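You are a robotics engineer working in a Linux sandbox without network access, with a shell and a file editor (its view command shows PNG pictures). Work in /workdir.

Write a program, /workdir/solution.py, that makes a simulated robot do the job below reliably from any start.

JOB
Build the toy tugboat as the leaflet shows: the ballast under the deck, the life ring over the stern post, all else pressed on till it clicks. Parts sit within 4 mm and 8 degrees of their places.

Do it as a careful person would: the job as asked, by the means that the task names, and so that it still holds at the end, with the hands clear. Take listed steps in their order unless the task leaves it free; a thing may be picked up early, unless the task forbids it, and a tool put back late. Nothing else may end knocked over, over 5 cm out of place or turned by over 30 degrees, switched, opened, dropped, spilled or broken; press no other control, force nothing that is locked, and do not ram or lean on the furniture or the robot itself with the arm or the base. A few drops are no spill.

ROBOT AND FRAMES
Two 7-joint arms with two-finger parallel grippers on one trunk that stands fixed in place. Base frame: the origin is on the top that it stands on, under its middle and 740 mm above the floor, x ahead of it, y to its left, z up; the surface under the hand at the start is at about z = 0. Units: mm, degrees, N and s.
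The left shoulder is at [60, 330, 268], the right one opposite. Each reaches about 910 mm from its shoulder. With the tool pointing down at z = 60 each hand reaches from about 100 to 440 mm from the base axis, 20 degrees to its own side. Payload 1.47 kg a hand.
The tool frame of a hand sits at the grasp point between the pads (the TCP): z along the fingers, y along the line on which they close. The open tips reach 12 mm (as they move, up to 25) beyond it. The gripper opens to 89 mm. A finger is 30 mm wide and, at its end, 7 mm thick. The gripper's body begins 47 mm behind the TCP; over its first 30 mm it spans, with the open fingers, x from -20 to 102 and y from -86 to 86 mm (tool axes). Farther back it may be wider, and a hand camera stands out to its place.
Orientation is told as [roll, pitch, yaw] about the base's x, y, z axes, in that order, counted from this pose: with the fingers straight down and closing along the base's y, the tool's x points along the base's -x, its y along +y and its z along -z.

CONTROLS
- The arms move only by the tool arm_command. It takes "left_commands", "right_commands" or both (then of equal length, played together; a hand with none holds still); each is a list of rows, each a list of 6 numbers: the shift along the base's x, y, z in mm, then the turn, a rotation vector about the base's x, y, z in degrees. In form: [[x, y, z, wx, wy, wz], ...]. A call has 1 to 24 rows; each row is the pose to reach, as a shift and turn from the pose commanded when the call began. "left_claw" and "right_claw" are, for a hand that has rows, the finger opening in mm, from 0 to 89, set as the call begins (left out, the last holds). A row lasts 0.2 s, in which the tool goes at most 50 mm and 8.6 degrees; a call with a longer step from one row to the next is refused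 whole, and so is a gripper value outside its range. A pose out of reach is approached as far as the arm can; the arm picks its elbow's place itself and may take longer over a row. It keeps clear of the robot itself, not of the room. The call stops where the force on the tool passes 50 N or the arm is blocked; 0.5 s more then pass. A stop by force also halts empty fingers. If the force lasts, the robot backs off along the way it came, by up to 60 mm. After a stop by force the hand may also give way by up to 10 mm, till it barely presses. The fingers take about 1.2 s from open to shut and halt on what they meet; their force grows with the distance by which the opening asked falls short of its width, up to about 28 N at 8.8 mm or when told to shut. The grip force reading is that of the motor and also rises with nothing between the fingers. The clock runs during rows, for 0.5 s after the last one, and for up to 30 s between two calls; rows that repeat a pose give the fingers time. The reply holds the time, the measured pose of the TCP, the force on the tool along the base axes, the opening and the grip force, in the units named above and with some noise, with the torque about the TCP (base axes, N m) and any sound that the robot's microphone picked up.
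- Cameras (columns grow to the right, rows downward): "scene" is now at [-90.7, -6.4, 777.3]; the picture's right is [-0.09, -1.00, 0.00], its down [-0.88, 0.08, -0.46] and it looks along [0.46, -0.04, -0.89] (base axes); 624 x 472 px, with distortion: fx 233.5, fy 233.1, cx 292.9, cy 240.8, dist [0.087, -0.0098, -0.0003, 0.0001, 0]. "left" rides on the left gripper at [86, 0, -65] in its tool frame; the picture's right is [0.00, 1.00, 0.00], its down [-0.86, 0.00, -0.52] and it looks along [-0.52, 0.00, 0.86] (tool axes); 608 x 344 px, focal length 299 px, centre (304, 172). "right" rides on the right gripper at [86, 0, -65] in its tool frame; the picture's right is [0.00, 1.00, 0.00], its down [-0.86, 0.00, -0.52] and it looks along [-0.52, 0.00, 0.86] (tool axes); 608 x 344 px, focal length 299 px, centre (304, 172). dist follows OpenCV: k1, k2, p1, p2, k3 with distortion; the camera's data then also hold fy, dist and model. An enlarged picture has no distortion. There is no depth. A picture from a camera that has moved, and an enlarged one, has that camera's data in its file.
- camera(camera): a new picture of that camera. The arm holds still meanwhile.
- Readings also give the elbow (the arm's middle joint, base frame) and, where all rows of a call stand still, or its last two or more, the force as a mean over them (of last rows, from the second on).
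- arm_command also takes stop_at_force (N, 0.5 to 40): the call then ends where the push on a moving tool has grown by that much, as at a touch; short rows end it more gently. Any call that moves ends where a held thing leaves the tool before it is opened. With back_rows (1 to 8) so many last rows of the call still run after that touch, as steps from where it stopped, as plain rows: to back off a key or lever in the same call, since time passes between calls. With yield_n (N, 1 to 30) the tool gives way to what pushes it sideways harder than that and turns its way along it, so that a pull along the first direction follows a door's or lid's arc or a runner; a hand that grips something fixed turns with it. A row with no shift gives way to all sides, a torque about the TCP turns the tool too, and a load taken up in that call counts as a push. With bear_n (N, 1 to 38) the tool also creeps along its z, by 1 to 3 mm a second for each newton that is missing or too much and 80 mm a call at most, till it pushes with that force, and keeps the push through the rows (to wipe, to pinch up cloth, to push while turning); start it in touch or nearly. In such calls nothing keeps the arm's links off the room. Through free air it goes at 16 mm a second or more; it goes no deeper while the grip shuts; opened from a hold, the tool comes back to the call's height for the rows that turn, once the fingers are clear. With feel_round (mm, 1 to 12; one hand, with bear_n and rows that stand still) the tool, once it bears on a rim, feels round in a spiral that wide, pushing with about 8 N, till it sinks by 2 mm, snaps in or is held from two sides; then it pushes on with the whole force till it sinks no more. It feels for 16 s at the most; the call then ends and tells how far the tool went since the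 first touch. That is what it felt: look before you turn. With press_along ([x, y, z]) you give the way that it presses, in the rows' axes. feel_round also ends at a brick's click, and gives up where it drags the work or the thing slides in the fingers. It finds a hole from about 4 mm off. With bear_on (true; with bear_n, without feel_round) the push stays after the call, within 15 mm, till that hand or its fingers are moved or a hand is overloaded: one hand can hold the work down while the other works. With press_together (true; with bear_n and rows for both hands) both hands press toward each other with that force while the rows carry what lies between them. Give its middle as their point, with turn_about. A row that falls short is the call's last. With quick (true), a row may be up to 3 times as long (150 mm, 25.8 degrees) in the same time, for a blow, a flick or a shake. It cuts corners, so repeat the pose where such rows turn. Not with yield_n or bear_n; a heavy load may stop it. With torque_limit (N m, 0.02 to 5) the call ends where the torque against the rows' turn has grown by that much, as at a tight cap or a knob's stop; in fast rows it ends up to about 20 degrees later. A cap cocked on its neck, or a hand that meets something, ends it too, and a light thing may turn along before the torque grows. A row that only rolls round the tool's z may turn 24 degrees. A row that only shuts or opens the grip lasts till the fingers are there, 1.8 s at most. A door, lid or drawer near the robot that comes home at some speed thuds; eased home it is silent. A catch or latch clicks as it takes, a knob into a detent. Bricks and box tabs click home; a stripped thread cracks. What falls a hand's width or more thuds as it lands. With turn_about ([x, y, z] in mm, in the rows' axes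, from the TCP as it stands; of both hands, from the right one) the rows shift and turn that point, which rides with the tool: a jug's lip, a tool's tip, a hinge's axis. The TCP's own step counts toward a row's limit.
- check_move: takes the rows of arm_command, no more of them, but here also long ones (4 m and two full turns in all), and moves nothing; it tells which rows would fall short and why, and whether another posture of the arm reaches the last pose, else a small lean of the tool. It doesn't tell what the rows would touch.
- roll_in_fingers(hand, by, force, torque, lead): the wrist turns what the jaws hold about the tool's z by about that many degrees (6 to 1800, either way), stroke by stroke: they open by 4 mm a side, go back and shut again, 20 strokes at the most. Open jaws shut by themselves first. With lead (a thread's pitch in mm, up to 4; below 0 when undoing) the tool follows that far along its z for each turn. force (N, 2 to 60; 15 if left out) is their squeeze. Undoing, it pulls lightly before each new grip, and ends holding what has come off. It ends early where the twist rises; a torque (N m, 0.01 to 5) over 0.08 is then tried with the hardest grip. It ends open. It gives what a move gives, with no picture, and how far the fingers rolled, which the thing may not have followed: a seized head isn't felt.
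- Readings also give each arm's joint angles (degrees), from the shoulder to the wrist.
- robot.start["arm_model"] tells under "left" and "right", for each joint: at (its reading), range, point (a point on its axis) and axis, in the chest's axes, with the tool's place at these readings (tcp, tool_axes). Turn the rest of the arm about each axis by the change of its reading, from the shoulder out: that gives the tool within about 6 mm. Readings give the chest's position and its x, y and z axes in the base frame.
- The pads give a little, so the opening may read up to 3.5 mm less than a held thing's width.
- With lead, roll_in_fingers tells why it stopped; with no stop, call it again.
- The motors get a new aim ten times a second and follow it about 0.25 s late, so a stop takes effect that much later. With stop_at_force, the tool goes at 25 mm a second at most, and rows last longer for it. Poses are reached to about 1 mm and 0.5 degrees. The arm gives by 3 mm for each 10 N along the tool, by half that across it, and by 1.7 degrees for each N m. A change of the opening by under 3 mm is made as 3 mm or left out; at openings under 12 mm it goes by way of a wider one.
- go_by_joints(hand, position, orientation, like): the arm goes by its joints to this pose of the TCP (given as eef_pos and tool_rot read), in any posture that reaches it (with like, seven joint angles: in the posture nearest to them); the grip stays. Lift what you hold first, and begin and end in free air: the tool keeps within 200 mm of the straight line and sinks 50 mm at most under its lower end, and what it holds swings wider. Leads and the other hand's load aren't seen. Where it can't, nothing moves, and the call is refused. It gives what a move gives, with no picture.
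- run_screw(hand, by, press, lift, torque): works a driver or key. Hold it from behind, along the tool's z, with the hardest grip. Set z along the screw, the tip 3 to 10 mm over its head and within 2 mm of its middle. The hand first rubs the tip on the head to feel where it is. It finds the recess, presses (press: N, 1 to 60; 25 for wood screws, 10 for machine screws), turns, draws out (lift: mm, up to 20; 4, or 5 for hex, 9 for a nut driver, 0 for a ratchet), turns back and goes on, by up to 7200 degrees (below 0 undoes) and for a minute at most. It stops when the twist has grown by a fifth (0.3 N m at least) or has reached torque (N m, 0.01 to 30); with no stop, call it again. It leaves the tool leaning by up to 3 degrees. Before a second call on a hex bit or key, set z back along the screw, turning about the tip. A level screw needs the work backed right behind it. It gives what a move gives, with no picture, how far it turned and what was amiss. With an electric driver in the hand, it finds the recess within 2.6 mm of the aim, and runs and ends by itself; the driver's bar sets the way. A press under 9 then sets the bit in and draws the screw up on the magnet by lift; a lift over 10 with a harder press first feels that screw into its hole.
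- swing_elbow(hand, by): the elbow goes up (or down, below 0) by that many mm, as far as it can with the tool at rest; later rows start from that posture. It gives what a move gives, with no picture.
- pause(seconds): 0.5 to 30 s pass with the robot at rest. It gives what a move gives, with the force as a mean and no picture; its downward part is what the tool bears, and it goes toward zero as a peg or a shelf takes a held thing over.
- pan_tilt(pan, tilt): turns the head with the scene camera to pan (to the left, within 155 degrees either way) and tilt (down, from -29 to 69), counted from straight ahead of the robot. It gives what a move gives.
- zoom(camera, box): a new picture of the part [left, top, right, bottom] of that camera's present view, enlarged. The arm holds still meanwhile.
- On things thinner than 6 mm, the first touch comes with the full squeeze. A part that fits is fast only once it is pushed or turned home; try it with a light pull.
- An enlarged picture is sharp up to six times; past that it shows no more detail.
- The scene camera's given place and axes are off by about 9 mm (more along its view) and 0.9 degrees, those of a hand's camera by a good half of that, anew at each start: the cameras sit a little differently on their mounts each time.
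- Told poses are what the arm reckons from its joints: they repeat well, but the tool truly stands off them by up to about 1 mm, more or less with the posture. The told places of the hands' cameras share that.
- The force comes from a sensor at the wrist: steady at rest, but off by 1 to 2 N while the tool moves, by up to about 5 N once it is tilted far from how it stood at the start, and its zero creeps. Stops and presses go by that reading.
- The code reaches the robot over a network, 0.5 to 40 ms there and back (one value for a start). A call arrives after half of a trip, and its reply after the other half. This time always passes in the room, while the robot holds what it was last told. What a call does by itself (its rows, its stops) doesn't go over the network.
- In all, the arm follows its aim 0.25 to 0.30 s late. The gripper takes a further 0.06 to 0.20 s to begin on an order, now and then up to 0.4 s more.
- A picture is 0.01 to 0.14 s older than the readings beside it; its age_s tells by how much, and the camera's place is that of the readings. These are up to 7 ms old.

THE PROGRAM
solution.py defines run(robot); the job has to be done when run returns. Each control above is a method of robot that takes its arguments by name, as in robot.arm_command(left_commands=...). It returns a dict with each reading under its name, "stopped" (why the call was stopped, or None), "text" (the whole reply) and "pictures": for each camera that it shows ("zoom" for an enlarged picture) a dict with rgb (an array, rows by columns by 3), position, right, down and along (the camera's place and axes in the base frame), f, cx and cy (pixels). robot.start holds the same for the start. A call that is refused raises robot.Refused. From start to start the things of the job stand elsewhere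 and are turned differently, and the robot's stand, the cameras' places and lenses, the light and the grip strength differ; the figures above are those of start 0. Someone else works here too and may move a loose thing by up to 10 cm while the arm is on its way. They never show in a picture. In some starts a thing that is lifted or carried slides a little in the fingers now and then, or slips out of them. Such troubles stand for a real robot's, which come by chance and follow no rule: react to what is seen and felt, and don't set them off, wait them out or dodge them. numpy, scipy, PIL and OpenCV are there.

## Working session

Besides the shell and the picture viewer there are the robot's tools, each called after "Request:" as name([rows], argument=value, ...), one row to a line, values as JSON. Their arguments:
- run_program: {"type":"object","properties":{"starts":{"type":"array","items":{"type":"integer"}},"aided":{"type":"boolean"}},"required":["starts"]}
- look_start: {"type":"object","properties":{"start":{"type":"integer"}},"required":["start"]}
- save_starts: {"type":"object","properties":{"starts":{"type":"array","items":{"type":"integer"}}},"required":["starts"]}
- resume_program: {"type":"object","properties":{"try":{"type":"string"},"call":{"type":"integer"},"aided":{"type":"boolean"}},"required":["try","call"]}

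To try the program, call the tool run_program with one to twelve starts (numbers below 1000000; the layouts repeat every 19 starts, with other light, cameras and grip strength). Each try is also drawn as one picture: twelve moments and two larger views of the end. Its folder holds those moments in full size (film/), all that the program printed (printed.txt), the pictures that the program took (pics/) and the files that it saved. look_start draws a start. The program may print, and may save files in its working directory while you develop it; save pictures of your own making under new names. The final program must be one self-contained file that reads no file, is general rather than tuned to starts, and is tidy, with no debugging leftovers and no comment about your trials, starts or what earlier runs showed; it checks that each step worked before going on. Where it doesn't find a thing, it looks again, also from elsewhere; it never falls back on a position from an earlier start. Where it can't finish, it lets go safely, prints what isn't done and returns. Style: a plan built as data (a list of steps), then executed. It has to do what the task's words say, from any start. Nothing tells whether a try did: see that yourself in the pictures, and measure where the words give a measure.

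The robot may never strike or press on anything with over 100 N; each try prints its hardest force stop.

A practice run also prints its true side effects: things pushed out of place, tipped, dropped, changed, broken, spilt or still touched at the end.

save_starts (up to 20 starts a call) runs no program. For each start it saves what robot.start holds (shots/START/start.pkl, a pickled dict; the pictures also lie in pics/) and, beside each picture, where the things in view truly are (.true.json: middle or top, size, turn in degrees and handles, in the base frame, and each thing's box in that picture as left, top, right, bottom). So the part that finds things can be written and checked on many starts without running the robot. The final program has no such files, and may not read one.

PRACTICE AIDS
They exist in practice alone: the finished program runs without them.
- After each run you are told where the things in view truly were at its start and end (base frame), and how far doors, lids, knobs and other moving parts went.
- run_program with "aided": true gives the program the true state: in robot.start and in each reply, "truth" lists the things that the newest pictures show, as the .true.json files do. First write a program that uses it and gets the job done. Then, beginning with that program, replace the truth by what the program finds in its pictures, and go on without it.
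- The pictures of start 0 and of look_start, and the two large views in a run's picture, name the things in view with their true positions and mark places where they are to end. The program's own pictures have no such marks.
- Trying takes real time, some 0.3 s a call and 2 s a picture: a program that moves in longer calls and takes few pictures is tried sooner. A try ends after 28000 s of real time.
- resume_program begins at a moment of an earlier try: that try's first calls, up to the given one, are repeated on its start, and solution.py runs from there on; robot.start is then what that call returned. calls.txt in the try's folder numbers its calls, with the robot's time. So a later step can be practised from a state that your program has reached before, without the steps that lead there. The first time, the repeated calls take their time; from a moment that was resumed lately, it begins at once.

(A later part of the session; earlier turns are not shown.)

```bash
cd /workdir && cat dev/dbg.py dev/off.py dev/layouts.py dev/e5.py dev/e6.py dev/h1.py
```

```text
import pickle as _pk
np.set_printoptions(precision=2,suppress=True,linewidth=200)
LOG=[]
def show(T): return np.r_[T[:3,3],yaw_of(T),lean_of(T)].round(2)
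def show6(T): return np.r_[T[:3,3],turn_of(T)].round(2)
def overlay(view,things,name,others=()):
    im=np.ascontiguousarray(view.rgb[:,:,::-1])
    for k,(shape,pose) in enumerate(things):
        try: _,px,_=view.outline(shape,pose,[t for j,t in enumerate(things) if j!=k]+list(others),2.)
        except Exception: continue
        for u in px: cv2.circle(im,tuple(np.round(u*16).astype(int).tolist()),10,[(255,255,0),(255,0,255),(0,255,0)][k%3],-1,cv2.LINE_AA,4)
    if name: cv2.imwrite(name+'.jpg',im)
    return im
def keep(view,tag,**kw):
    LOG.append(dict(tag=tag,side=view.hand.side,gap=view.gap,rgb=view.rgb,f=view.f,centre=view.centre,told=view.told,mount=view.hand.mount.copy(),**kw))
def dump(): _pk.dump(LOG,open('log.pkl','wb'))
NAMES={'hull':'tugboat hull','ballast':'ballast block','deck':'tugboat deck','funnel':'tugboat funnel','cabin':'tugboat cabin','sailor':'toy sailor','ring':'life ring','funnel top':'funnel top','wheelhouse':'wheelhouse','roof':'wheelhouse roof','lamp':'roof lamp'}
import pickle,time,glob,sys
exec(''.join(open(f).read() for f in sorted(glob.glob('/workdir/src/[1-6]*.py'))))
exec(open('/workdir/dev/dbg.py').read())
class FH:
    def __init__(s,side,mount,gap=89): s.side,s.mount,s.gap=side,mount,gap; s.white=np.ones(3)
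def mkview(e,hand=None):
    h=hand or FH(e['side'],e['mount'].copy()); h.gap=e['gap']; T=e['told']
    return View(dict(rgb=e['rgb'],f=e['f'],cx=e['centre'][0]+.5,cy=e['centre'][1]+.5,right=T[:3,0],down=T[:3,1],along=T[:3,2],position=T[:3,3]),h)
def load(run): return pickle.load(open(f'/workdir/runs/{run}/log.pkl','rb'))
def tposes(T):
    P={}
    for n,m in NAMES.items():
        if m in T:
            t=T[m]; P[n]=level(*t['centre'][:2],0 if n=='hull' else 4.3,t['yaw'])
            if n=='hull': P[n]=P[n]@frame((-2,0,0))
            if n=='deck': P[n]=P[n]@frame((1,0,0))
    return P
import json,glob,numpy as np,pickle
NAMES={'hull':'tugboat hull','ballast':'ballast block','deck':'tugboat deck','funnel':'tugboat funnel','cabin':'tugboat cabin','sailor':'toy sailor','ring':'life ring','funnel top':'funnel top','wheelhouse':'wheelhouse','roof':'wheelhouse roof','lamp':'roof lamp'}
def truth(n):
    T={}
    for f in glob.glob(f'/workdir/shots/{n}/pics/*.true.json'):
        d=json.load(open(f)); d=d if isinstance(d,list) else d.get('things',d)
        for t in d: T[t['name']]=t
    return T
OFF={'deck tray':{'deck':(0,38),'ballast':(-65,-43),'ring':(11,-43),'sailor':(72,-43)},}
if __name__=='__main__':
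    for n in range(19):
        T=truth(n); s=''
        for k,m in NAMES.items():
            if m in T:
                x,y=T[m]['centre'][:2]; s+=f" {k[:5]}:{np.hypot(x-60,y-330):.0f}/{np.hypot(x-60,y+330):.0f}"
            else: s+=f' {k[:5]}:?'
        print(n,s)
    for n in range(19):
        T=truth(n)
        print(n,{k:(*[int(v) for v in T[k]['centre'][:2]],int(T[k]['yaw'])) for k in T if k not in NAMES.values() or k=='tugboat hull'})
    for tray,ps in (('deck tray',['deck','ballast','ring','sailor']),('cabin tray',['cabin','wheelhouse','roof','funnel','funnel top','lamp'])):
        for p in ps:
            o=[]
            for n in range(19):
                T=truth(n)
                if tray in T and NAMES[p] in T:
                    a=np.radians(T[tray]['yaw']); d=np.array(T[NAMES[p]]['centre'][:2])-T[tray]['centre'][:2]
                    o.append((d@[np.cos(a),np.sin(a)],d@[-np.sin(a),np.cos(a)],T[NAMES[p]]['yaw']-T[tray]['yaw']))
            o=np.array(o); print(p,o.mean(0).round(1),o.std(0).round(1),len(o))
STEPS=[('deck','left',0,36,30,54,1,-12),('funnel','right',-32,44,12,24,26,0),('cabin','right',12,44,6,42,8,0),('sailor','left',58,44,14,18,4,0),('ring','left',-64,44,22,32,1.2,0),
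 ('funnel top','right',-32,87.5,7,26,2,0),('wheelhouse','right',12,71,6,34,6,0),('roof','right',12,95.5,6,40,1.5,0),('lamp','right',12,105.5,9,16,4,0)]
KEYED=('ballast','deck','cabin','wheelhouse','roof')
def extra(r): return [l for l in r['text'].split('\n') if not l.startswith(('left','right_','right j','chest','clock'))]
def run(robot):
    try: run2(robot)
    finally: dump()
def run2(robot):
    rd=dict(robot.start); 
    robot.start['pictures']={}
    truth={}
    for s in('left','right'):
        r=robot.camera(camera=s); robot.start['pictures'][s]=r['pictures'][s]; rd.update({k:v for k,v in r.items() if k!='pictures'})
    H={s:Hand(robot,rd,s) for s in('left','right')}
    H['left'].mount=frame([1.27,3.45,5.54],[-.11,-.56,-.08]); H['right'].mount=frame([1.98,-2.71,-4.92],[-.08,-.12,.55])
    T={t['name']:t for t in TRUTH}
    P={n:level(*T[m]['centre'][:2],T[m]['foot_top_z'][0]+(.3 if n!='hull' else 0),T[m]['yaw']) for n,m in NAMES.items()}
    P['hull']=level(383,197,0,-94)
    park={'left':level(420,520,260,-90)@DOWN,'right':level(350,-200,260,-137)@DOWN}
    built=[]; last=None
    def hull(h,tag,more=(),reach=8):
        hp=P['hull']; oth=[(SHAPES[n],hp@r_) for n,r_ in built]+list(more)
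        v=h.look(carry(hp,[[-96,0,36],[0,42,36],[0,-42,36],[100,0,36],[12,0,110]]),5)
        s,sc=v.align(SHAPES['hull'],hp,oth,reach); hp=v.slide(hp,s); oth=[(SHAPES[n],hp@r_) for n,r_ in built]+list(more)
        hp,q=fit([v],SHAPES['hull'],hp,[5,5,1,.15,.15,3],oth); print(tag,'hull',show(hp),round(sc,2),round(q,2)); keep(v,tag,hull=hp)
        if q>.6: P['hull']=hp
        return v
    for name,side,sx,sz,entry,w,tip,gx in STEPS:
        print('=====',name,rd['clock']); h=H[side]; shape=SHAPES[name]; yw=3 if name in KEYED else .01
        if last and last is not h: last.move(park[last.side])
        last=h
        if name=='deck':
            h.move(P['hull']@frame((0,0,150))@DOWN,claw=89); v=hull(h,'before'); overlay(v,[(SHAPES['hull'],P['hull'])],'deck_0')
        top=max(b.points[:,2].max() for b in shape)
        grasp=frame((gx,0,tip+finger_reach(w)))@DOWN
        hov=raised(P[name]@grasp,60)
        h.move(shifted(hov,(0,0,max(0,170-hov[2,3]))),claw=w+16); h.move(hov)
        corners=np.vstack([b.points for b in shape])
        v=h.look(carry(P[name],corners),10)
        s,sc=v.align(shape,P[name],(),8); p0=v.slide(P[name],s)
        p,q=fit([v],shape,p0,[5,5,.1,.15,.15,yw]); print('pick',show(P[name]),show(p0),sc,show(p),q); keep(v,'hover',name=name,pose=p)
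        P[name]=p
        if q<.6: return
        h.move(raised(p@grasp,8),pace=25); r=h.move(p@grasp,stop_at_force=5); print('down',r['stopped'],h.row_to(p@grasp),h.force)
        r=h.grip(0); print('gap',h.gap,h.reading('grasp_force'),h.force,h.row_to(p@grasp))
        v=h.look(carry(p,corners),6); p2,q=fit([v],shape,p,[2,2,.1,.3,.3,yw]); held=inverse(v.tool)@p2; print('held',show6(grasp@held),q); keep(v,'held',name=name,pose=p2)
        overlay(v,[(shape,p2)],name+'_2')
        h.move(shifted(h.pose,(0,0,170-h.pose[2,3])),pace=25)
        seat=lambda:P['hull']@frame((sx,0,sz))
        goal=raised(seat()@inverse(held),entry+12)
        h.move(shifted(goal,(0,0,max(0,170-goal[2,3])))); h.move(goal,pace=25)
        v=h.look(carry(h.pose@held,corners),6)
        p2,q=fit([v],shape,v.tool@held,[.3,.3,.3,.3,.3,yw/10]); held=inverse(v.tool)@p2 if name=='deck' else held; print('in hand',show6(grasp@inverse(v.tool)@p2),q,h.gap); keep(v,'inhand',name=name,pose=p2); overlay(v,[(shape,p2)],name+'_3')
        if q<.3: return
        if name!='deck':
            v=hull(h,'aim',[(shape,h.pose@held)],4); overlay(v,[(SHAPES['hull'],P['hull']),(shape,v.tool@held)]+[(SHAPES[n],P['hull']@r_) for n,r_ in built],name+'_31')
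        goal=raised(seat()@inverse(held),entry+3); h.move(goal,pace=12); print(' err',h.row_to(goal))
        goal=seat()@inverse(held); z=lambda:round(h.pose[2,3]-goal[2,3],2)
        def rep(tag,r): print('  ',tag,z(),h.force,h.reading('torque'),h.gap,h.row_to(goal),rd['clock'],extra(r)); return 'snap' in r['text']
        still=lambda n:[np.zeros(6)]*n
        snap=False
        if name=='cabin':
            snap=rep('feel',h.command(still(2),bear_n=38,feel_round=3))
        else:
            snap=rep('touch',h.move(raised(goal,-3),stop_at_force=8))
            if z()>5.5 and name!='deck' or z()>8:
                v=h.look(carry(h.pose@held,corners),25); keep(v,'blocked',name=name); overlay(v,[],name+'_35')
                snap|=rep('feel',h.command(still(2),bear_n=8,feel_round=4))
                if z()>entry-1: return
            if name=='deck': snap|=rep('bear',h.command(still(8),bear_n=30))
            if name in('funnel','wheelhouse'): snap|=rep('bear+yield',h.command(still(8),bear_n=30,yield_n=2))
            if name in('sailor','roof'): snap|=rep('stop',h.command([[0,0,-25,0,0,0]],stop_at_force=25))
            if name in('funnel top','lamp'):
                for f in (12,18,24,30):
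                    snap|=rep('bear%d'%f,h.command(still(4),bear_n=f))
                    if snap: break
        snap|=rep('ease',h.command(still(4),bear_n=1))
        pass
        rep('open',h.grip(w+10))
        if not snap and name!='ring':
            goal=seat()@frame((12 if name=='deck' else 0,0,(14 if name=='deck' else top)+finger_reach(0)))@DOWN
            h.move(shifted(h.pose,(0,0,goal[2,3]+8-h.pose[2,3])),pace=20); h.grip(0); h.move(raised(goal,6))
            rep('top touch',h.move(raised(goal,-4),stop_at_force=5))
            for f in (20,26,32,38):
                snap|=rep('top%d'%f,h.command(still(4),bear_n=f))
                if snap: break
            for k in range(4):
                if not snap and h.force[2]<45: snap|=rep('more',h.command([[0,0,-1.5,0,0,0]]))
            rep('ease',h.command(still(4),bear_n=1))
        h.move(raised(h.pose,70),pace=20,claw=w+10)
        built.append((name,frame((sx,0,sz))))
        v=hull(h,'after'); oth=[(SHAPES[n],P['hull']@r_) for n,r_ in built[:-1]]
        p,q=fit([v],shape,seat(),[.5,.5,4,.5,.5,1],oth); print('seated',show6(inverse(seat())@p),q); keep(v,'seated',name=name,pose=p,hull=P['hull'])
        overlay(v,[(shape,p),(SHAPES['hull'],P['hull'])]+oth,name+'_4')
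        print([t for t in rd['truth'] if t['name'] in(NAMES[name],NAMES['hull'])])
        
        h.move(shifted(h.pose,(0,0,max(0,200-h.pose[2,3]))))
        if name==UNTIL: return
UNTIL='lamp'
import time
def run(robot):
    try: run2(robot)
    finally: dump()
def short(t):
    for a,b in (('right hand would fall short: ',''),('left hand would fall short: ',''),('(1 is at the shoulder)',''),(' degrees',''),("the arm would meet the robot's body",'BODY'),('the arm would meet the other arm','ARM'),('another posture of the arm reaches the last pose','OTHER'),('no clear posture reaches the last pose from here','NONE'),('every row is in reach','ok')): t=t.replace(a,b)
    return t
def run2(robot):
    t0=time.time(); print('wall',t0)
    rd=dict(robot.start); H={s:Hand(robot,rd,s) for s in('left','right')}
    def go(h,st):
        a=h.arm.stances(h.pose); ok=h.follow(h.arm.poses(np.linspace(a,st,200)[1:])); print(h.side,st,ok,h.joints,rd['clock']); return ok
    sg={'left':1,'right':-1}
    for h in H.values():
        if h.pose[2,3]<330: h.move(shifted(h.pose,(0,0,340-h.pose[2,3])))
    for h in sorted(H.values(),key=lambda h:-abs(h.pose[1,3])): go(h,[380,80*sg[h.side],350,0,0,0])
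    T={}
    for h in H.values():
        s=sg[h.side]
        for r,b in ((330,35),(400,-10),(380,-55)):
            go(h,[r,b*s,400,0,-31,0]); v=h.look(); keep(v,'survey',truth=rd['truth']); T.update({t['name']:t for t in rd['truth']})
            for n in ('deck tray','cabin tray'):
                if n in T and b!=35 and v.inside(v.project(np.array(T[n]['centre'])),70):
                    keep(h.look(T[n]['centre'],130),'zoom',truth=rd['truth'])
        go(h,[380,80*s,350,0,0,0])
    LOG.append(dict(tag='truth',truth=T))
    print('wall',time.time())
    near=lambda h,n:np.linalg.norm(np.array(T[NAMES[n]]['centre'][:2])-h.arm.foot[:2])
    for h in H.values():
        o=[x for x in H.values() if x is not h][0]
        for n in NAMES:
            if NAMES[n] not in T or n=='hull' or near(h,n)>830 or not (near(h,n)<205 or near(o,n)<165): continue
            if n in ('ballast','ring') and near(h,n)>205 and near(o,n)>150: continue
            st=h.arm.stances(level(*T[NAMES[n]]['centre'][:2],32)@DOWN); s0=h.arm.stances(h.pose)
            cands=[(0,0),(0,10),(0,20),(0,30),(45,15),(-45,15)] if st[0]<300 else [(0,0),(0,-10),(0,-20),(60,0),(-60,0),(120,0),(-120,0)]
            for tw,tl in cands:
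                g=np.array([st[0],st[1],32,tw,tl,0]); m=g.copy(); m[2]=300; m[0]=np.clip(m[0],300,600); u=g.copy(); u[2]=90
                W=np.vstack([np.linspace(s0,m,6)[1:],u,g])
                j,e=h.arm.solve(h.arm.poses(g[None])); txt=short(h.verdict(h.arm.poses(W)))
                print(h.side,n,g[:5].round(),j[0].round(),e[0].round(),txt[:110]); LOG.append(dict(tag='check',side=h.side,W=W,text=txt,other=o.joints))
    print('wall',time.time())
exec(open('/workdir/dev/off.py').read())
ims=[]
for run in('007_start1','009_start1','010_start1'):
    L=load(run); ref={}
    for e in L:
        if e['tag'] not in('held','inhand','aim') or 'name' not in e or (e['tag']=='aim' and run!='007_start1'): continue
        n=e['name']; sh=SHAPES[n]; v=mkview(e)
        mid=frame((0,0,np.mean([min(b.points[:,2].min() for b in sh),max(b.points[:,2].max() for b in sh)])))
        def free(p):
            basis=v.tool.copy(); basis[:3,3]=(p@mid)[:3,3]
            return fit([v],sh,p,[3,.3,3,.3,6,.3 if n!='ballast' else 2],basis=basis)
        if e['tag']=='held':
            p,q=free(e['pose']); ref[n]=inverse(v.tool)@p; print(run,n,'ref',show6(inverse(e['pose']@mid)@p@mid),round(q,2)); continue
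        if e.get('done') or n not in ref: continue
        t=time.time(); p0=v.tool@ref[n]; basis=v.tool.copy(); basis[:3,3]=(p0@mid)[:3,3]; ray=unit(basis[:3,3]-v.pose[:3,3]); C=[]
        for pitch in range(-24,25,4):
            for d in(-6,0,6):
                p=shifted(basis@frame(turn=(0,pitch,0))@inverse(basis)@p0,ray*d); s,sc=v.align(sh,p,(),8); C.append((sc,v.slide(p,s*[0,1],ray)))
        C.sort(key=lambda c:-c[0]); F=[free(p0)]+[free(c[1]) for c in C[:4]]
        print('     ',' | '.join(f"{show6(inverse(p0@mid)@p@mid)[[0,2,4]].round(1)} {q:.2f}" for p,q in F),round(time.time()-t,1),e['gap'])
        if run=='007_start1': ref.pop(n)
        ims.append(overlay(v,[(sh,max(F,key=lambda f:f[1])[0])],None))
ims+=[ims[0]*0]*(-len(ims)%5)
cv2.imwrite('/workdir/pics/a.png',cv2.resize(np.vstack([np.hstack(ims[i:i+5]) for i in range(0,len(ims),5)]),None,fx=.64,fy=.64,interpolation=cv2.INTER_AREA))
```

```bash
cd /workdir && ls runs runs/011_start10 runs/010_start1 runs/011_start10/pics && cat runs/010_start1/printed.txt | cut -c1-260 | head -150
```

```text
runs:
002_start1
003_start2
004_start1
005_start0
006_start1
007_start1
008_start1
009_start1
010_start1
011_start10
011_start12
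011_start16
011_start2

runs/010_start1:
cabin_2.jpg
cabin_3.jpg
cabin_31.jpg
cabin_4.jpg
calls.txt
deck_0.jpg
deck_2.jpg
deck_3.jpg
deck_4.jpg
film
film.png
funnel top_2.jpg
funnel top_3.jpg
funnel top_31.jpg
funnel top_4.jpg
funnel_2.jpg
funnel_3.jpg
funnel_31.jpg
funnel_4.jpg
lamp_2.jpg
lamp_3.jpg
lamp_31.jpg
lamp_4.jpg
log.pkl
pics
printed.txt
ring_2.jpg
ring_3.jpg
ring_31.jpg
ring_4.jpg
roof_2.jpg
roof_3.jpg
roof_31.jpg
roof_4.jpg
sailor_2.jpg
sailor_3.jpg
sailor_31.jpg
sailor_4.jpg
solution.py
wheelhouse_2.jpg
wheelhouse_3.jpg
wheelhouse_31.jpg
wheelhouse_4.jpg

runs/011_start10:
calls.txt
film
film.png
log.pkl
pics
printed.txt
solution.py

runs/011_start10/pics:
000_left.json
000_left.png
000_right.json
000_right.png
000_scene.json
000_scene.png
006_left.json
006_left.png
009_left.json
009_left.png
011_left.json
011_left.png
015_right.json
015_right.png
017_right.json
017_right.png
020_right.json
020_right.png
021_zoom.json
021_zoom.png
===== deck 60.5
before hull [380.84 197.26  -0.05 -94.27   0.15] 0.91 0.99
pick [ 637.   372.     4.3 -135.     0. ] [ 635.28  371.3     4.3  -135.      0.  ] 0.8286467235879098 [ 635.73  371.28    4.08 -135.09    0.04] 0.9265658747300216
down None [-0.32  0.63 -0.83  0.05 -0.07 -0.15] [0.2 0.1 0.3]
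gap 54.0 26.9 [0.4 0.  0.3] [-0.22  0.53 -0.83  0.05 -0.07 -0.15]
held [-0.28  0.39 -0.65 -0.03  0.07 -0.06] 0.8854166666666666
in hand [-0.33  0.36 -0.57 -0.17  0.   -0.1 ] 0.8763157894736842 54.0
 err [ 0.35 -0.08 -0.22 -0.01 -0.16 -0.23]
   touch 1.32 [0.1 0.2 1.8] [-0.07  0.06  0.  ] 54.0 [-0.75 -0.58 -1.32  0.11  0.13 -0.23] 78.7 ["stopped in row 1 (left hand): the force on the tool changed by as much as was asked; the commanded pose now lies on the row's line, as far along as the tool got"]
   bear -0.78 [-4.8  2.7 29.3] [ 0.07  0.22 -0.05] 54.0 [-4.95  1.32  0.78  0.04  0.64 -0.13] 80.9 ['heard: snap']
   ease -0.38 [-0.3  0.5  0. ] [ 0.01 -0.08  0.  ] 54.0 [-0.45 -0.38  0.38  0.02  0.34 -0.23] 82.3 []
   open -0.48 [0.1 0.3 0.4] [-0.04  0.02  0.  ] 64.0 [-0.45 -0.38  0.48  0.03  0.44 -0.23] 83.5 []
after hull [381.99 197.68  -0.13 -94.12   0.15] 1.0 0.99
seated [ 0.08  0.01 -0.01 -0.14 -0.42 -0.02] 0.8973799126637555
[{'name': 'tugboat hull', 'centre': [382.0, 196.0, 33.0], 'size': [196.0, 84.0, 66.0], 'yaw': -94.0, 'tilt': 0, 'foot_top_z': [0.0, 66.0]}, {'name': 'tugboat deck', 'centre': [382.0, 199.0, 47.0], 'size': [162.0, 54.0, 21.0], 'yaw': -94.0, 'tilt': 0, 'foot_top
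===== funnel 86.0
pick [ 227.    64.     4.3 -137.     0. ] [ 228.18   65.07    4.3  -137.      0.  ] 0.8788359512551079 [ 228.64   64.93    4.23 -137.      0.22] 0.9931972789115646
down None [-0.27  0.47  0.22 -0.12  0.02 -0.02] [ 0.2  0.  -0.2]
gap 24.1 27.9 [ 0.1 -0.1  0. ] [-0.37  0.57  0.12 -0.12  0.02 -0.02]
held [ 0.02  0.02  0.06 -0.06 -0.62 -0.03] 0.9191176470588235
in hand [ 0.39  0.06  0.12  0.05 -0.58 -0.03] 0.9044117647058824 23.7
aim hull [383.38 198.36   0.12 -94.52   0.08] 0.95 0.99
 err [-0.07 -0.37  0.13 -0.21 -0.19  0.07]
   touch 1.97 [ 0.2 -0.2  1.4] [-0.02  0.03 -0.02] 23.7 [-0.47 -0.37 -1.97 -0.01 -0.2   0.07] 102.7 ["stopped in row 1 (right hand): the force on the tool changed by as much as was asked; the commanded pose now lies on the row's line, as far along as the tool 
   bear+yield 0.37 [-1.  -1.1 27.5] [ 0.01  0.07 -0.01] 23.7 [-1.17 -2.47 -0.37 -0.67  0.35 -0.12] 104.9 ['heard: snap']
   ease 0.27 [1.1 1.  2.5] [ 0.19 -0.15  0.  ] 23.7 [ 1.23  2.63 -0.27  0.3  -0.03 -0.03] 106.3 []
   open -2.03 [ 0.   0.  -0.1] [ 0.    0.   -0.01] 33.7 [ 2.63  3.53  2.03  0.66 -0.56 -0.03] 107.5 []
after hull [381.71 194.9    0.15 -94.99   0.11] 0.96 0.98
seated [ 0.16 -0.02  1.49  0.16 -0.71  0.65] 0.9659863945578231
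[{'name': 'tugboat hull', 'centre': [380.0, 192.0, 33.0], 'size': [196.0, 84.0, 66.0], 'yaw': -94.0, 'tilt': 0, 'foot_top_z': [0.0, 66.0]}, {'name': 'tugboat funnel', 'centre': [383.0, 226.0, 70.0], 'size': [24.0, 24.0, 49.0], 'yaw': -106.0, 'tilt': 0, 'foot_t
===== cabin 109.8
pick [ 283.     4.     4.3 -137.     0. ] [ 284.83    5.64    4.3  -137.      0.  ] 0.6705329620709642 [ 284.49    5.12    4.06 -137.51    0.13] 0.8467741935483871
down None [0.18 0.81 0.29 0.07 0.28 0.05] [ 0.   0.1 -0.2]
gap 42.2 27.8 [0.2 0.1 0.1] [0.08 0.81 0.19 0.07 0.28 0.05]
held [-0.4   0.26 -0.12 -0.02  0.27  0.09] 0.7661290322580645
in hand [-0.27  0.18 -0.12  0.23  0.29 -0.09] 0.316 42.2
aim hull [382.07 194.83  -0.52 -95.05   0.16] 0.99 1.0
 err [-0.19  0.05 -0.38  0.01 -0.08 -0.1 ]
   feel 7.78 [0.9 2.3 7.4] [0.   0.1  0.01] 42.2 [-3.09  1.45 -7.78 -0.36  0.26  1.1 ] 140.4 ['the right tool went since the first touch: [2.5, -2.4, 0.0]']
   ease 7.88 [1.3 1.1 2.3] [ 0.05 -0.02 -0.02] 42.2 [-1.89  3.45 -7.88 -0.1  -0.17  0.1 ] 141.8 []
   open 6.58 [ 0.2  0.  -0.1] [-0.01  0.02 -0.01] 52.2 [-1.59  4.65 -6.58 -0.1  -0.17  0.1 ] 143.0 []
   top touch 3.13 [ 0.4 -0.3  0.8] [ 0.    0.03 -0.01] 0.0 [ 0.24 -0.3  -3.13  0.18 -0.17 -0.31] 147.4 ["stopped in row 1 (right hand): the force on the tool changed by as much as was asked; the commanded pose now lies on the row's line, as far along as the to
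   top20 3.23 [-3.6 -4.3 20.4] [-0.29  0.18 -0.02] 0.0 [-1.56 -1.7  -3.23 -0.02 -0.05 -0.31] 148.8 []
   top26 3.03 [-4.7 -6.2 26.6] [-0.41  0.21  0.  ] 0.0 [-2.06 -2.2  -3.03  0.09  0.04 -0.31] 150.2 []
   top32 1.93 [-4.8 -5.6 30. ] [-0.36  0.23 -0.02] 0.0 [-2.76 -3.5  -1.93 -0.2   0.16 -0.31] 151.6 ['heard: snap']
   ease 2.13 [1.4 0.7 2. ] [ 0.07  0.02 -0.01] 0.0 [ 0.14 -0.7  -2.13  0.08 -0.06 -0.31] 153.0 []
after hull [384.85 191.84   0.4  -95.76   0.17] 0.87 0.98
seated [0.05 0.   0.72 0.09 0.07 0.02] 0.9454545454545454
[{'name': 'tugboat hull', 'centre': [383.0, 189.0, 33.0], 'size': [196.0, 84.0, 66.0], 'yaw': -95.0, 'tilt': 0, 'foot_top_z': [0.0, 66.0]}, {'name': 'tugboat cabin', 'centre': [382.0, 179.0, 61.0], 'size': [48.0, 42.0, 32.0], 'yaw': -95.0, 'tilt': 0, 'foot_top
===== sailor 155.3
pick [ 529.   377.     4.3 -135.     0. ] [ 528.49  377.5     4.3  -135.      0.  ] 0.9213562561827026 [ 528.36  377.23    4.25 -135.      0.12] 0.8888888888888888
down None [-0.51  0.33 -0.24  0.16 -0.    0.04] [-0.1  0.1  0.1]
gap 17.8 27.9 [-0.1  0.2  0.3] [-0.71  0.33 -1.24  0.16 -0.    0.04]
held [ 0.19  0.48 -1.37 -0.17 -0.22  0.04] 0.826530612244898
in hand [ 0.4   0.63 -1.17 -0.38 -0.19  0.04] 0.4895833333333333 17.8
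aim hull [382.85 191.09  -0.14 -95.38   0.12] 0.98 1.0
 err [ 0.22  0.63  0.61 -0.02 -0.1  -0.08]
   touch -2.11 [0.1 0.  1.3] [-0.13  0.03  0.  ] 17.8 [-0.08  0.03  2.11  0.18 -0.12 -0.08] 173.3 ['heard: snap']
   stop -4.01 [-0.3  0.6 -1. ] [-0.1   0.07  0.03] 17.8 [-2.28  1.53  4.01  0.08 -0.11 -0.18] 174.6 ["stopped in row 1 (left hand): the force on the tool changed by as much as was asked; the commanded pose now lies on the row's line, as far along as the tool g
   ease -4.11 [-0.4  0.9  2.2] [-0.09  0.09  0.02] 17.8 [-3.48  1.93  4.11  0.19 -0.02 -0.18] 176.0 []
   open -4.21 [ 0.2  0.4 -0.3] [-0.06  0.03  0.  ] 27.8 [-2.58  1.93  4.21  0.19 -0.02 -0.18] 177.2 []
after hull [385.21 189.11   0.43 -95.19   0.1 ] 1.0 1.0
seated [ 0.53 -0.02 -0.23 -0.    0.3   0.07] 0.875
[{'name': 'tugboat hull', 'centre': [385.0, 187.0, 33.0], 'size': [196.0, 84.0, 66.0], 'yaw': -95.0, 'tilt': 0, 'foot_top_z': [0.0, 66.0]}, {'name': 'toy sailor', 'centre': [380.0, 131.0, 63.0], 'size': [18.0, 18.0, 36.0], 'yaw': -95.0, 'tilt': 0, 'foot_top_z'
===== ring 179.7
pick [ 572.   420.     4.3 -135.     0. ] [ 570.84  418.84    4.3  -135.      0.  ] 0.9991442460088893 [ 571.24  419.27    4.27 -135.      0.04] 1.0
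down None [ 0.11  0.13  0.16 -0.08 -0.17  0.04] [0.5 0.5 0.2]
gap 30.3 27.5 [0.1 0.3 0.2] [-0.09  0.03  0.36 -0.08 -0.17  0.04]
held [ 0.05  0.43  0.29  0.15 -0.12 -0.  ] 0.8955223880597015
in hand [ 1.25  0.5   1.22  0.18  0.14 -0.  ] 0.6060606060606061 30.3
aim hull [384.95 189.46   0.01 -95.18   0.14] 0.97 0.89
 err [-0.26 -0.52 -0.3   0.26  0.12 -0.12]
   touch 0.5 [-0.2 -0.3  1. ] [-0.05  0.04  0.01] 30.3 [-1.16 -0.12 -0.5   0.17  0.22 -0.02] 196.7 ["stopped in row 1 (left hand): the force on the tool changed by as much as was asked; the commanded pose now lies on the row's line, as far along as the tool go
   ease 0.4 [-1.   0.4  2.6] [-0.04  0.04  0.  ] 30.3 [-1.36 -0.32 -0.4   0.07  0.23 -0.12] 198.1 []
   open -0.2 [ 0.   0.6 -0.1] [-0.09  0.    0.  ] 42.5 [-0.86 -0.62  0.2   0.02 -0.36 -0.12] 199.3 []
after hull [386.73 189.91   0.24 -96.62   0.06] 0.77 0.93
seated [ 0.33 -0.4   0.44  0.06 -0.02 -0.08] 0.972972972972973
[{'name': 'tugboat hull', 'centre': [387.0, 187.0, 33.0], 'size': [196.0, 84.0, 66.0], 'yaw': -97.0, 'tilt': 0, 'foot_top_z': [0.0, 66.0]}, {'name': 'life ring', 'centre': [394.0, 254.0, 50.0], 'size': [32.0, 30.0, 10.0], 'yaw': -96.0, 'tilt': 0, 'foot_top_z':
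===== funnel top 201.8
pick [ 174.    15.     4.3 -137.     0. ] [ 176.32   16.13    4.3  -137.      0.  ] 0.7758363091131583 [ 175.81   15.86    4.26 -137.      0.01] 0.9849624060150376
down None [-0.55  0.05 -1.04 -0.07 -0.09  0.05] [ 0.  -0.2 -0.1]
gap 24.8 28.1 [ 0.  -0.1  0.3] [-0.35  0.15 -1.04 -0.07 -0.09  0.05]
held [-0.13  0.14 -0.93  0.21  0.07 -0.  ] 0.9083333333333333
in hand [ 0.13  0.41 -0.71  0.19  0.15 -0.  ] 0.3076923076923077 24.8
aim hull [388.82 190.35   0.32 -97.07   0.04] 0.86 0.93
 err [-0.22 -0.28 -0.48  0.21  0.32 -0.02]
   touch -0.62 [-0.9 -0.6  4.5] [ 0.    0.03 -0.01] 24.8 [-0.62 -0.48  0.62  0.05 -0.16 -0.02] 218.8 []
   bear12 -4.62 [-2.7 -3.1 12.6] [-0.07  0.09  0.  ] 24.8 [-0.82 -1.38  4.62 -0.23 -0.03 -0.12] 220.2 []
   bear18 -4.72 [-3.3 -4.4 17.8] [-0.07  0.08  0.01] 24.8 [-1.02 -1.88  4.72 -0.42  0.1  -0.12] 221.6 []
   bear24 -5.72 [-4.5 -5.1 23. ] [-0.22  0.17 -0.02] 24.8 [-1.52 -2.18  5.72 -0.42  0.1  -0.02] 223.0 ['heard: snap']
   ease -5.42 [0.3 1.1 2. ] [ 0.12 -0.05  0.  ] 24.8 [-0.62 -0.48  5.42 -0.03 -0.05 -0.02] 224.4 []
   open -6.72 [ 0.1 -0.1  0.1] [ 0.02  0.02 -0.01] 35.5 [-0.22  0.62  6.72 -0.03 -0.05 -0.02] 225.3 []
after hull [389.13 190.04   0.09 -97.45   0.13] 0.98 1.0
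seated [ 0.6  -0.13 -1.64  0.1  -0.39  0.01] 0.921875
[{'name': 'tugboat hull', 'centre': [387.0, 187.0, 33.0], 'size': [196.0, 84.0, 66.0], 'yaw': -97.0, 'tilt': 0, 'foot_top_z': [0.0, 66.0]}, {'name': 'funnel top', 'centre': [392.0, 221.0, 94.0], 'size': [26.0, 25.0, 14.0], 'yaw': -97.0, 'tilt': 0, 'foot_top_z'
===== wheelhouse 227.7
pick [ 229.   -46.     4.3 -137.     0. ] [ 230.7   -45.44    4.3  -137.      0.  ] 0.7454161352520857 [ 230.24  -45.86    4.16 -137.67    0.17] 0.7522935779816514
down None [ 0.9  -0.35  0.21 -0.18 -0.09  0.28] [0.1 0.  0. ]
gap 34.0 27.9 [ 0.1 -0.1 -0.1] [ 0.8  -0.15 -0.29 -0.18 -0.09  0.28]
held [-0.51  0.19 -0.56  0.21  0.31 -0.01] 0.8502415458937198
in hand [-0.32  0.18 -0.84  0.11  0.43  0.1 ] 0.7922705314009661 34.0
aim hull [389.22 190.09  -0.33 -97.52   0.19] 0.99 1.0
 err [0.33 0.33 0.25 0.02 0.25 0.24]
   touch 1.05 [-1.5 -2.3  6.6] [-0.04  0.04  0.  ] 34.0 [-1.27 -0.47 -1.05 -0.04 -0.15  0.24] 241.5 []
   bear+yield -0.45 [-1.3 -1.8 28.8] [-0.06  0.12 -0.01] 34.0 [-1.77 -1.87  0.45 -0.41  0.1   0.04] 243.7 ['heard: snap']
   ease -0.05 [0.5 0.8 3.1] [ 0.39 -0.18 -0.03] 34.0 [ 1.63  2.53  0.05  0.06 -0.16  0.04] 245.1 []
   open -2.05 [ 0.2 -0.1  0.1] [ 0.01  0.03 -0.01] 44.0 [ 2.23  3.23  2.05  0.7  -0.65 -0.05] 246.1 []
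after hull [387.89 187.59   0.1  -97.83   0.26] 0.96 0.99
seated [ 0.49 -0.09 -0.89 -0.02 -0.52 -0.09] 0.8743455497382199
[{'name': 'tugboat hull', 'centre': [386.0, 185.0, 33.0], 'size': [196.0, 84.0, 66.0], 'yaw': -97.0, 'tilt': 0, 'foot_top_z': [0.0, 66.0]}, {'name': 'wheelhouse', 'centre': [385.0, 175.0, 86.0], 'size': [36.0, 34.0, 30.0], 'yaw': -97.0, 'tilt': 0, 'foot_top_z'
===== roof 248.4
pick [ 176.   -95.     4.3 -137.     0. ] [ 178.19  -94.95    4.3  -137.      0.  ] 0.8654777214328426 [ 177.68  -94.71    4.14 -137.66    0.11] 0.976878612716763
down None [-0.83 -0.19 -0.78 -0.31 -0.07  0.29] [ 0.  -0.2  0.1]
gap 40.0 27.9 [ 0.2 -0.1  0.7] [-0.73 -0.19 -0.78 -0.38 -0.14  0.19]
held [ 0.76  0.12 -0.61  0.51 -0.06 -0.05] 0.9482758620689655
in hand [ 1.05  0.17 -0.84  0.61 -0.09 -0.05] 0.9482758620689655 40.0
aim hull [388.   187.67  -0.04 -97.84   0.31] 0.99 1.0
 err [ 0.1  -0.34  0.78  0.09  0.11 -0.04]
   touch 1.22 [ 0.  -0.3  1.1] [ 0.01  0.06 -0.01] 40.0 [-0.1  -0.84 -1.22  0.09  0.11 -0.04] 264.9 ["stopped in row 1 (right hand): the force on the tool changed by as much as was asked; the commanded pose now lies on the row's line, as far along as the tool 
   stop 0.02 [-0.5 -0.7  1.4] [-0.05  0.06  0.  ] 40.0 [-2.1  -2.44 -0.02 -0.3   0.27 -0.04] 266.5 ['heard: snap', "stopped in row 1 (right hand): the force on the tool changed by as much as was asked; the commanded pose now lies on the row's line, as far alon
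   ease 0.02 [-0.2 -0.9  0.5] [-0.03  0.04 -0.01] 40.0 [-2.2  -2.54 -0.02 -0.3   0.27 -0.04] 267.9 []
   open -0.08 [0.1 0.3 0. ] [-0.04  0.01 -0.01] 49.6 [-2.2  -2.64  0.08 -0.3   0.27 -0.04] 268.9 []
after hull [390.69 189.49   0.38 -97.86   0.31] 0.96 1.0
seated [ 0.13 -0.12 -1.21  0.05 -0.3   0.08] 0.9017341040462428
[{'name': 'tugboat hull', 'centre': [388.0, 187.0, 33.0], 'size': [196.0, 84.0, 66.0], 'yaw': -97.0, 'tilt': 0, 'foot_top_z': [0.0, 66.0]}, {'name': 'wheelhouse roof', 'centre': [387.0, 177.0, 104.0], 'size': [44.0, 40.0, 18.0], 'yaw': -97.0, 'tilt': 0, 'foot_
===== lamp 271.4
pick [ 121.   -34.     4.3 -137.     0. ] [ 123.78  -33.37    4.3  -137.      0.  ] 0.8016469895553033 [ 123.44  -33.22    4.28 -137.      0.03] 1.0
down None [ 0.41  0.04 -0.1   0.14 -0.26  0.24] [0.6 0.4 0. ]
gap 15.9 27.5 [0.3 0.  0.2] [ 0.51  0.24  0.2   0.14 -0.26 -0.26]
held [-0.75  0.11 -0.43  0.15  0.18 -0.26] 0.7432432432432432
in hand [ 0.22  0.05  0.23  0.22  0.3  -0.26] 0.8243243243243243 15.9
aim hull [390.59 189.44   0.09 -97.87   0.42] 0.99 1.0
 err [-0.1  -0.42  0.36 -0.04 -0.13 -0.15]
   touch -0.16 [ 0.2 -0.4  1.8] [ 0.    0.02 -0.01] 15.9 [-0.2   0.28  0.16 -0.14 -0.12 -0.05] 286.1 ["stopped in row 1 (right hand): the force on the tool changed by as much as was asked; the commanded pose now lies on the row's line, as far along as the tool
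   bear12 -0.36 [-1.5 -2.1 11.4] [-0.07  0.06 -0.01] 15.9 [-0.6  -0.12  0.36 -0.53  0.03 -0.05] 287.4 []
   bear18 -0.56 [-3.5 -4.5 17.9] [-0.16  0.15 -0.01] 15.9 [-0.9  -0.52  0.56 -0.53  0.04  0.05] 288.8 []
   bear24 -1.06 [-3.3 -3.7 22.8] [-0.1   0.08  0.  ] 15.9 [-1.9  -1.62  1.06 -0.91  0.19  0.05] 290.2 []
   bear30 -3.76 [-4.8 -5.7 28.1] [-0.1   0.17 -0.01] 15.5 [-2.2  -1.92  3.76 -1.01  0.2   0.05] 291.6 ['heard: snap']
   ease -3.56 [1.2 1.3 2.4] [ 0.16 -0.02 -0.02] 15.5 [-0.1  -0.42  3.56 -0.63  0.05  0.05] 293.0 []
   open -3.96 [-1.  -0.2  2.4] [-0.04  0.06  0.  ] 25.5 [ 0.3   0.78  3.96 -0.03 -0.03  0.05] 294.1 []
after hull [390.51 187.72   0.56 -97.62   0.35] 0.98 0.99
seated [-0.57 -0.04 -0.6   0.01 -0.15 -0.04] 0.9166666666666666
[{'name': 'tugboat hull', 'centre': [388.0, 185.0, 33.0], 'size': [196.0, 84.0, 66.0], 'yaw': -97.0, 'tilt': 0, 'foot_top_z': [0.0, 66.0]}, {'name': 'roof lamp', 'centre': [387.0, 175.0, 116.0], 'size': [16.0, 16.0, 22.0], 'yaw': -98.0, 'tilt': 0, 'foot_top_z'
```

View /workdir/start0/pics/000_scene.png

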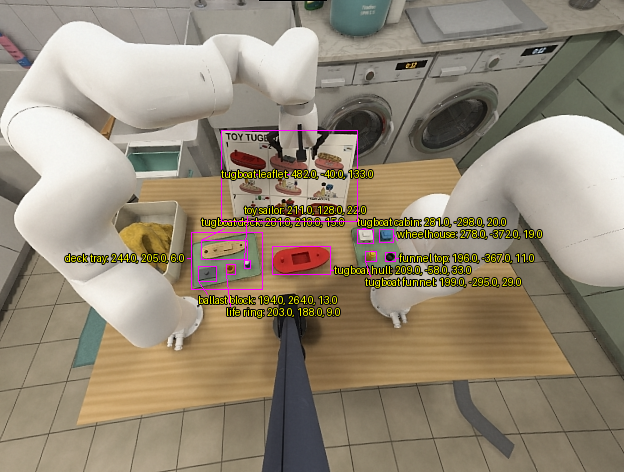

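```bash
cd /workdir && python3 mont.py pics/a.png 3 608 runs/011_start10/pics/0{06,09,11}_left.png runs/011_start10/pics/0{15,17,20}_right.png runs/011_start12/pics/0[0-9][1-9]_left.png runs/011_start12/pics/0[0-9][1-9]_right.png; ls runs/011_start12/pics runs/011_start16/pics; cat mont.py; cat runs/011_start10/calls.txt | head -30 | cut -c1-200
```

```text
runs/011_start12/pics:
000_left.json
000_left.png
000_right.json
000_right.png
000_scene.json
000_scene.png
007_left.json
007_left.png
010_left.json
010_left.png
011_zoom.json
011_zoom.png
013_left.json
013_left.png
014_zoom.json
014_zoom.png
018_right.json
018_right.png
020_right.json
020_right.png
023_right.json
023_right.png
024_zoom.json
024_zoom.png

runs/011_start16/pics:
000_left.json
000_left.png
000_right.json
000_right.png
000_scene.json
000_scene.png
010_left.json
010_left.png
013_left.json
013_left.png
015_left.json
015_left.png
016_zoom.json
016_zoom.png
020_right.json
020_right.png
022_right.json
022_right.png
025_right.json
025_right.png
import sys,cv2,numpy as np
def mont(files,out,cols=3,w=624,h=None):
    ims=[cv2.imread(f) if isinstance(f,str) else f for f in files]
    if h is None: h=max(int(i.shape[0]*w/i.shape[1]) for i in ims)
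    o=[]
    for f,i in zip(files,ims):
        s=min(w/i.shape[1],h/i.shape[0]); i=cv2.resize(i,None,fx=s,fy=s,interpolation=cv2.INTER_AREA if s<1 else cv2.INTER_CUBIC)
        c=np.zeros((h,w,3),np.uint8); c[:i.shape[0],:i.shape[1]]=i[:h,:w]
        if isinstance(f,str): cv2.putText(c,f.split('/')[-1][:-4],(3,14),0,0.45,(0,255,255),1)
        o.append(c)
    while len(o)%cols:o.append(o[0]*0)
    cv2.imwrite(out,np.vstack([np.hstack(o[k:k+cols]) for k in range(0,len(o),cols)]))
if __name__=='__main__':
    mont(sys.argv[4:],sys.argv[1],int(sys.argv[2]),int(sys.argv[3]))
1 3.4 s arm_command
2 8.8 s arm_command
3 11.3 s arm_command
4 13.3 s arm_command
5 13.3 s camera
6 15.5 s arm_command
7 15.5 s camera
8 17.6 s arm_command
9 17.6 s camera
10 22.9 s arm_command
11 24.9 s arm_command
12 24.9 s camera
13 26.9 s arm_command
14 26.9 s camera
15 28.9 s arm_command
16 28.9 s camera
17 29.0 s zoom
18 34.3 s arm_command
19 34.4 s check_move
20 34.4 s check_move
21 34.4 s check_move
22 34.5 s check_move
23 34.5 s check_move
24 34.5 s check_move
25 34.6 s check_move
26 34.6 s check_move
27 34.6 s check_move
28 34.7 s check_move
29 34.7 s check_move
30 34.8 s check_move
```

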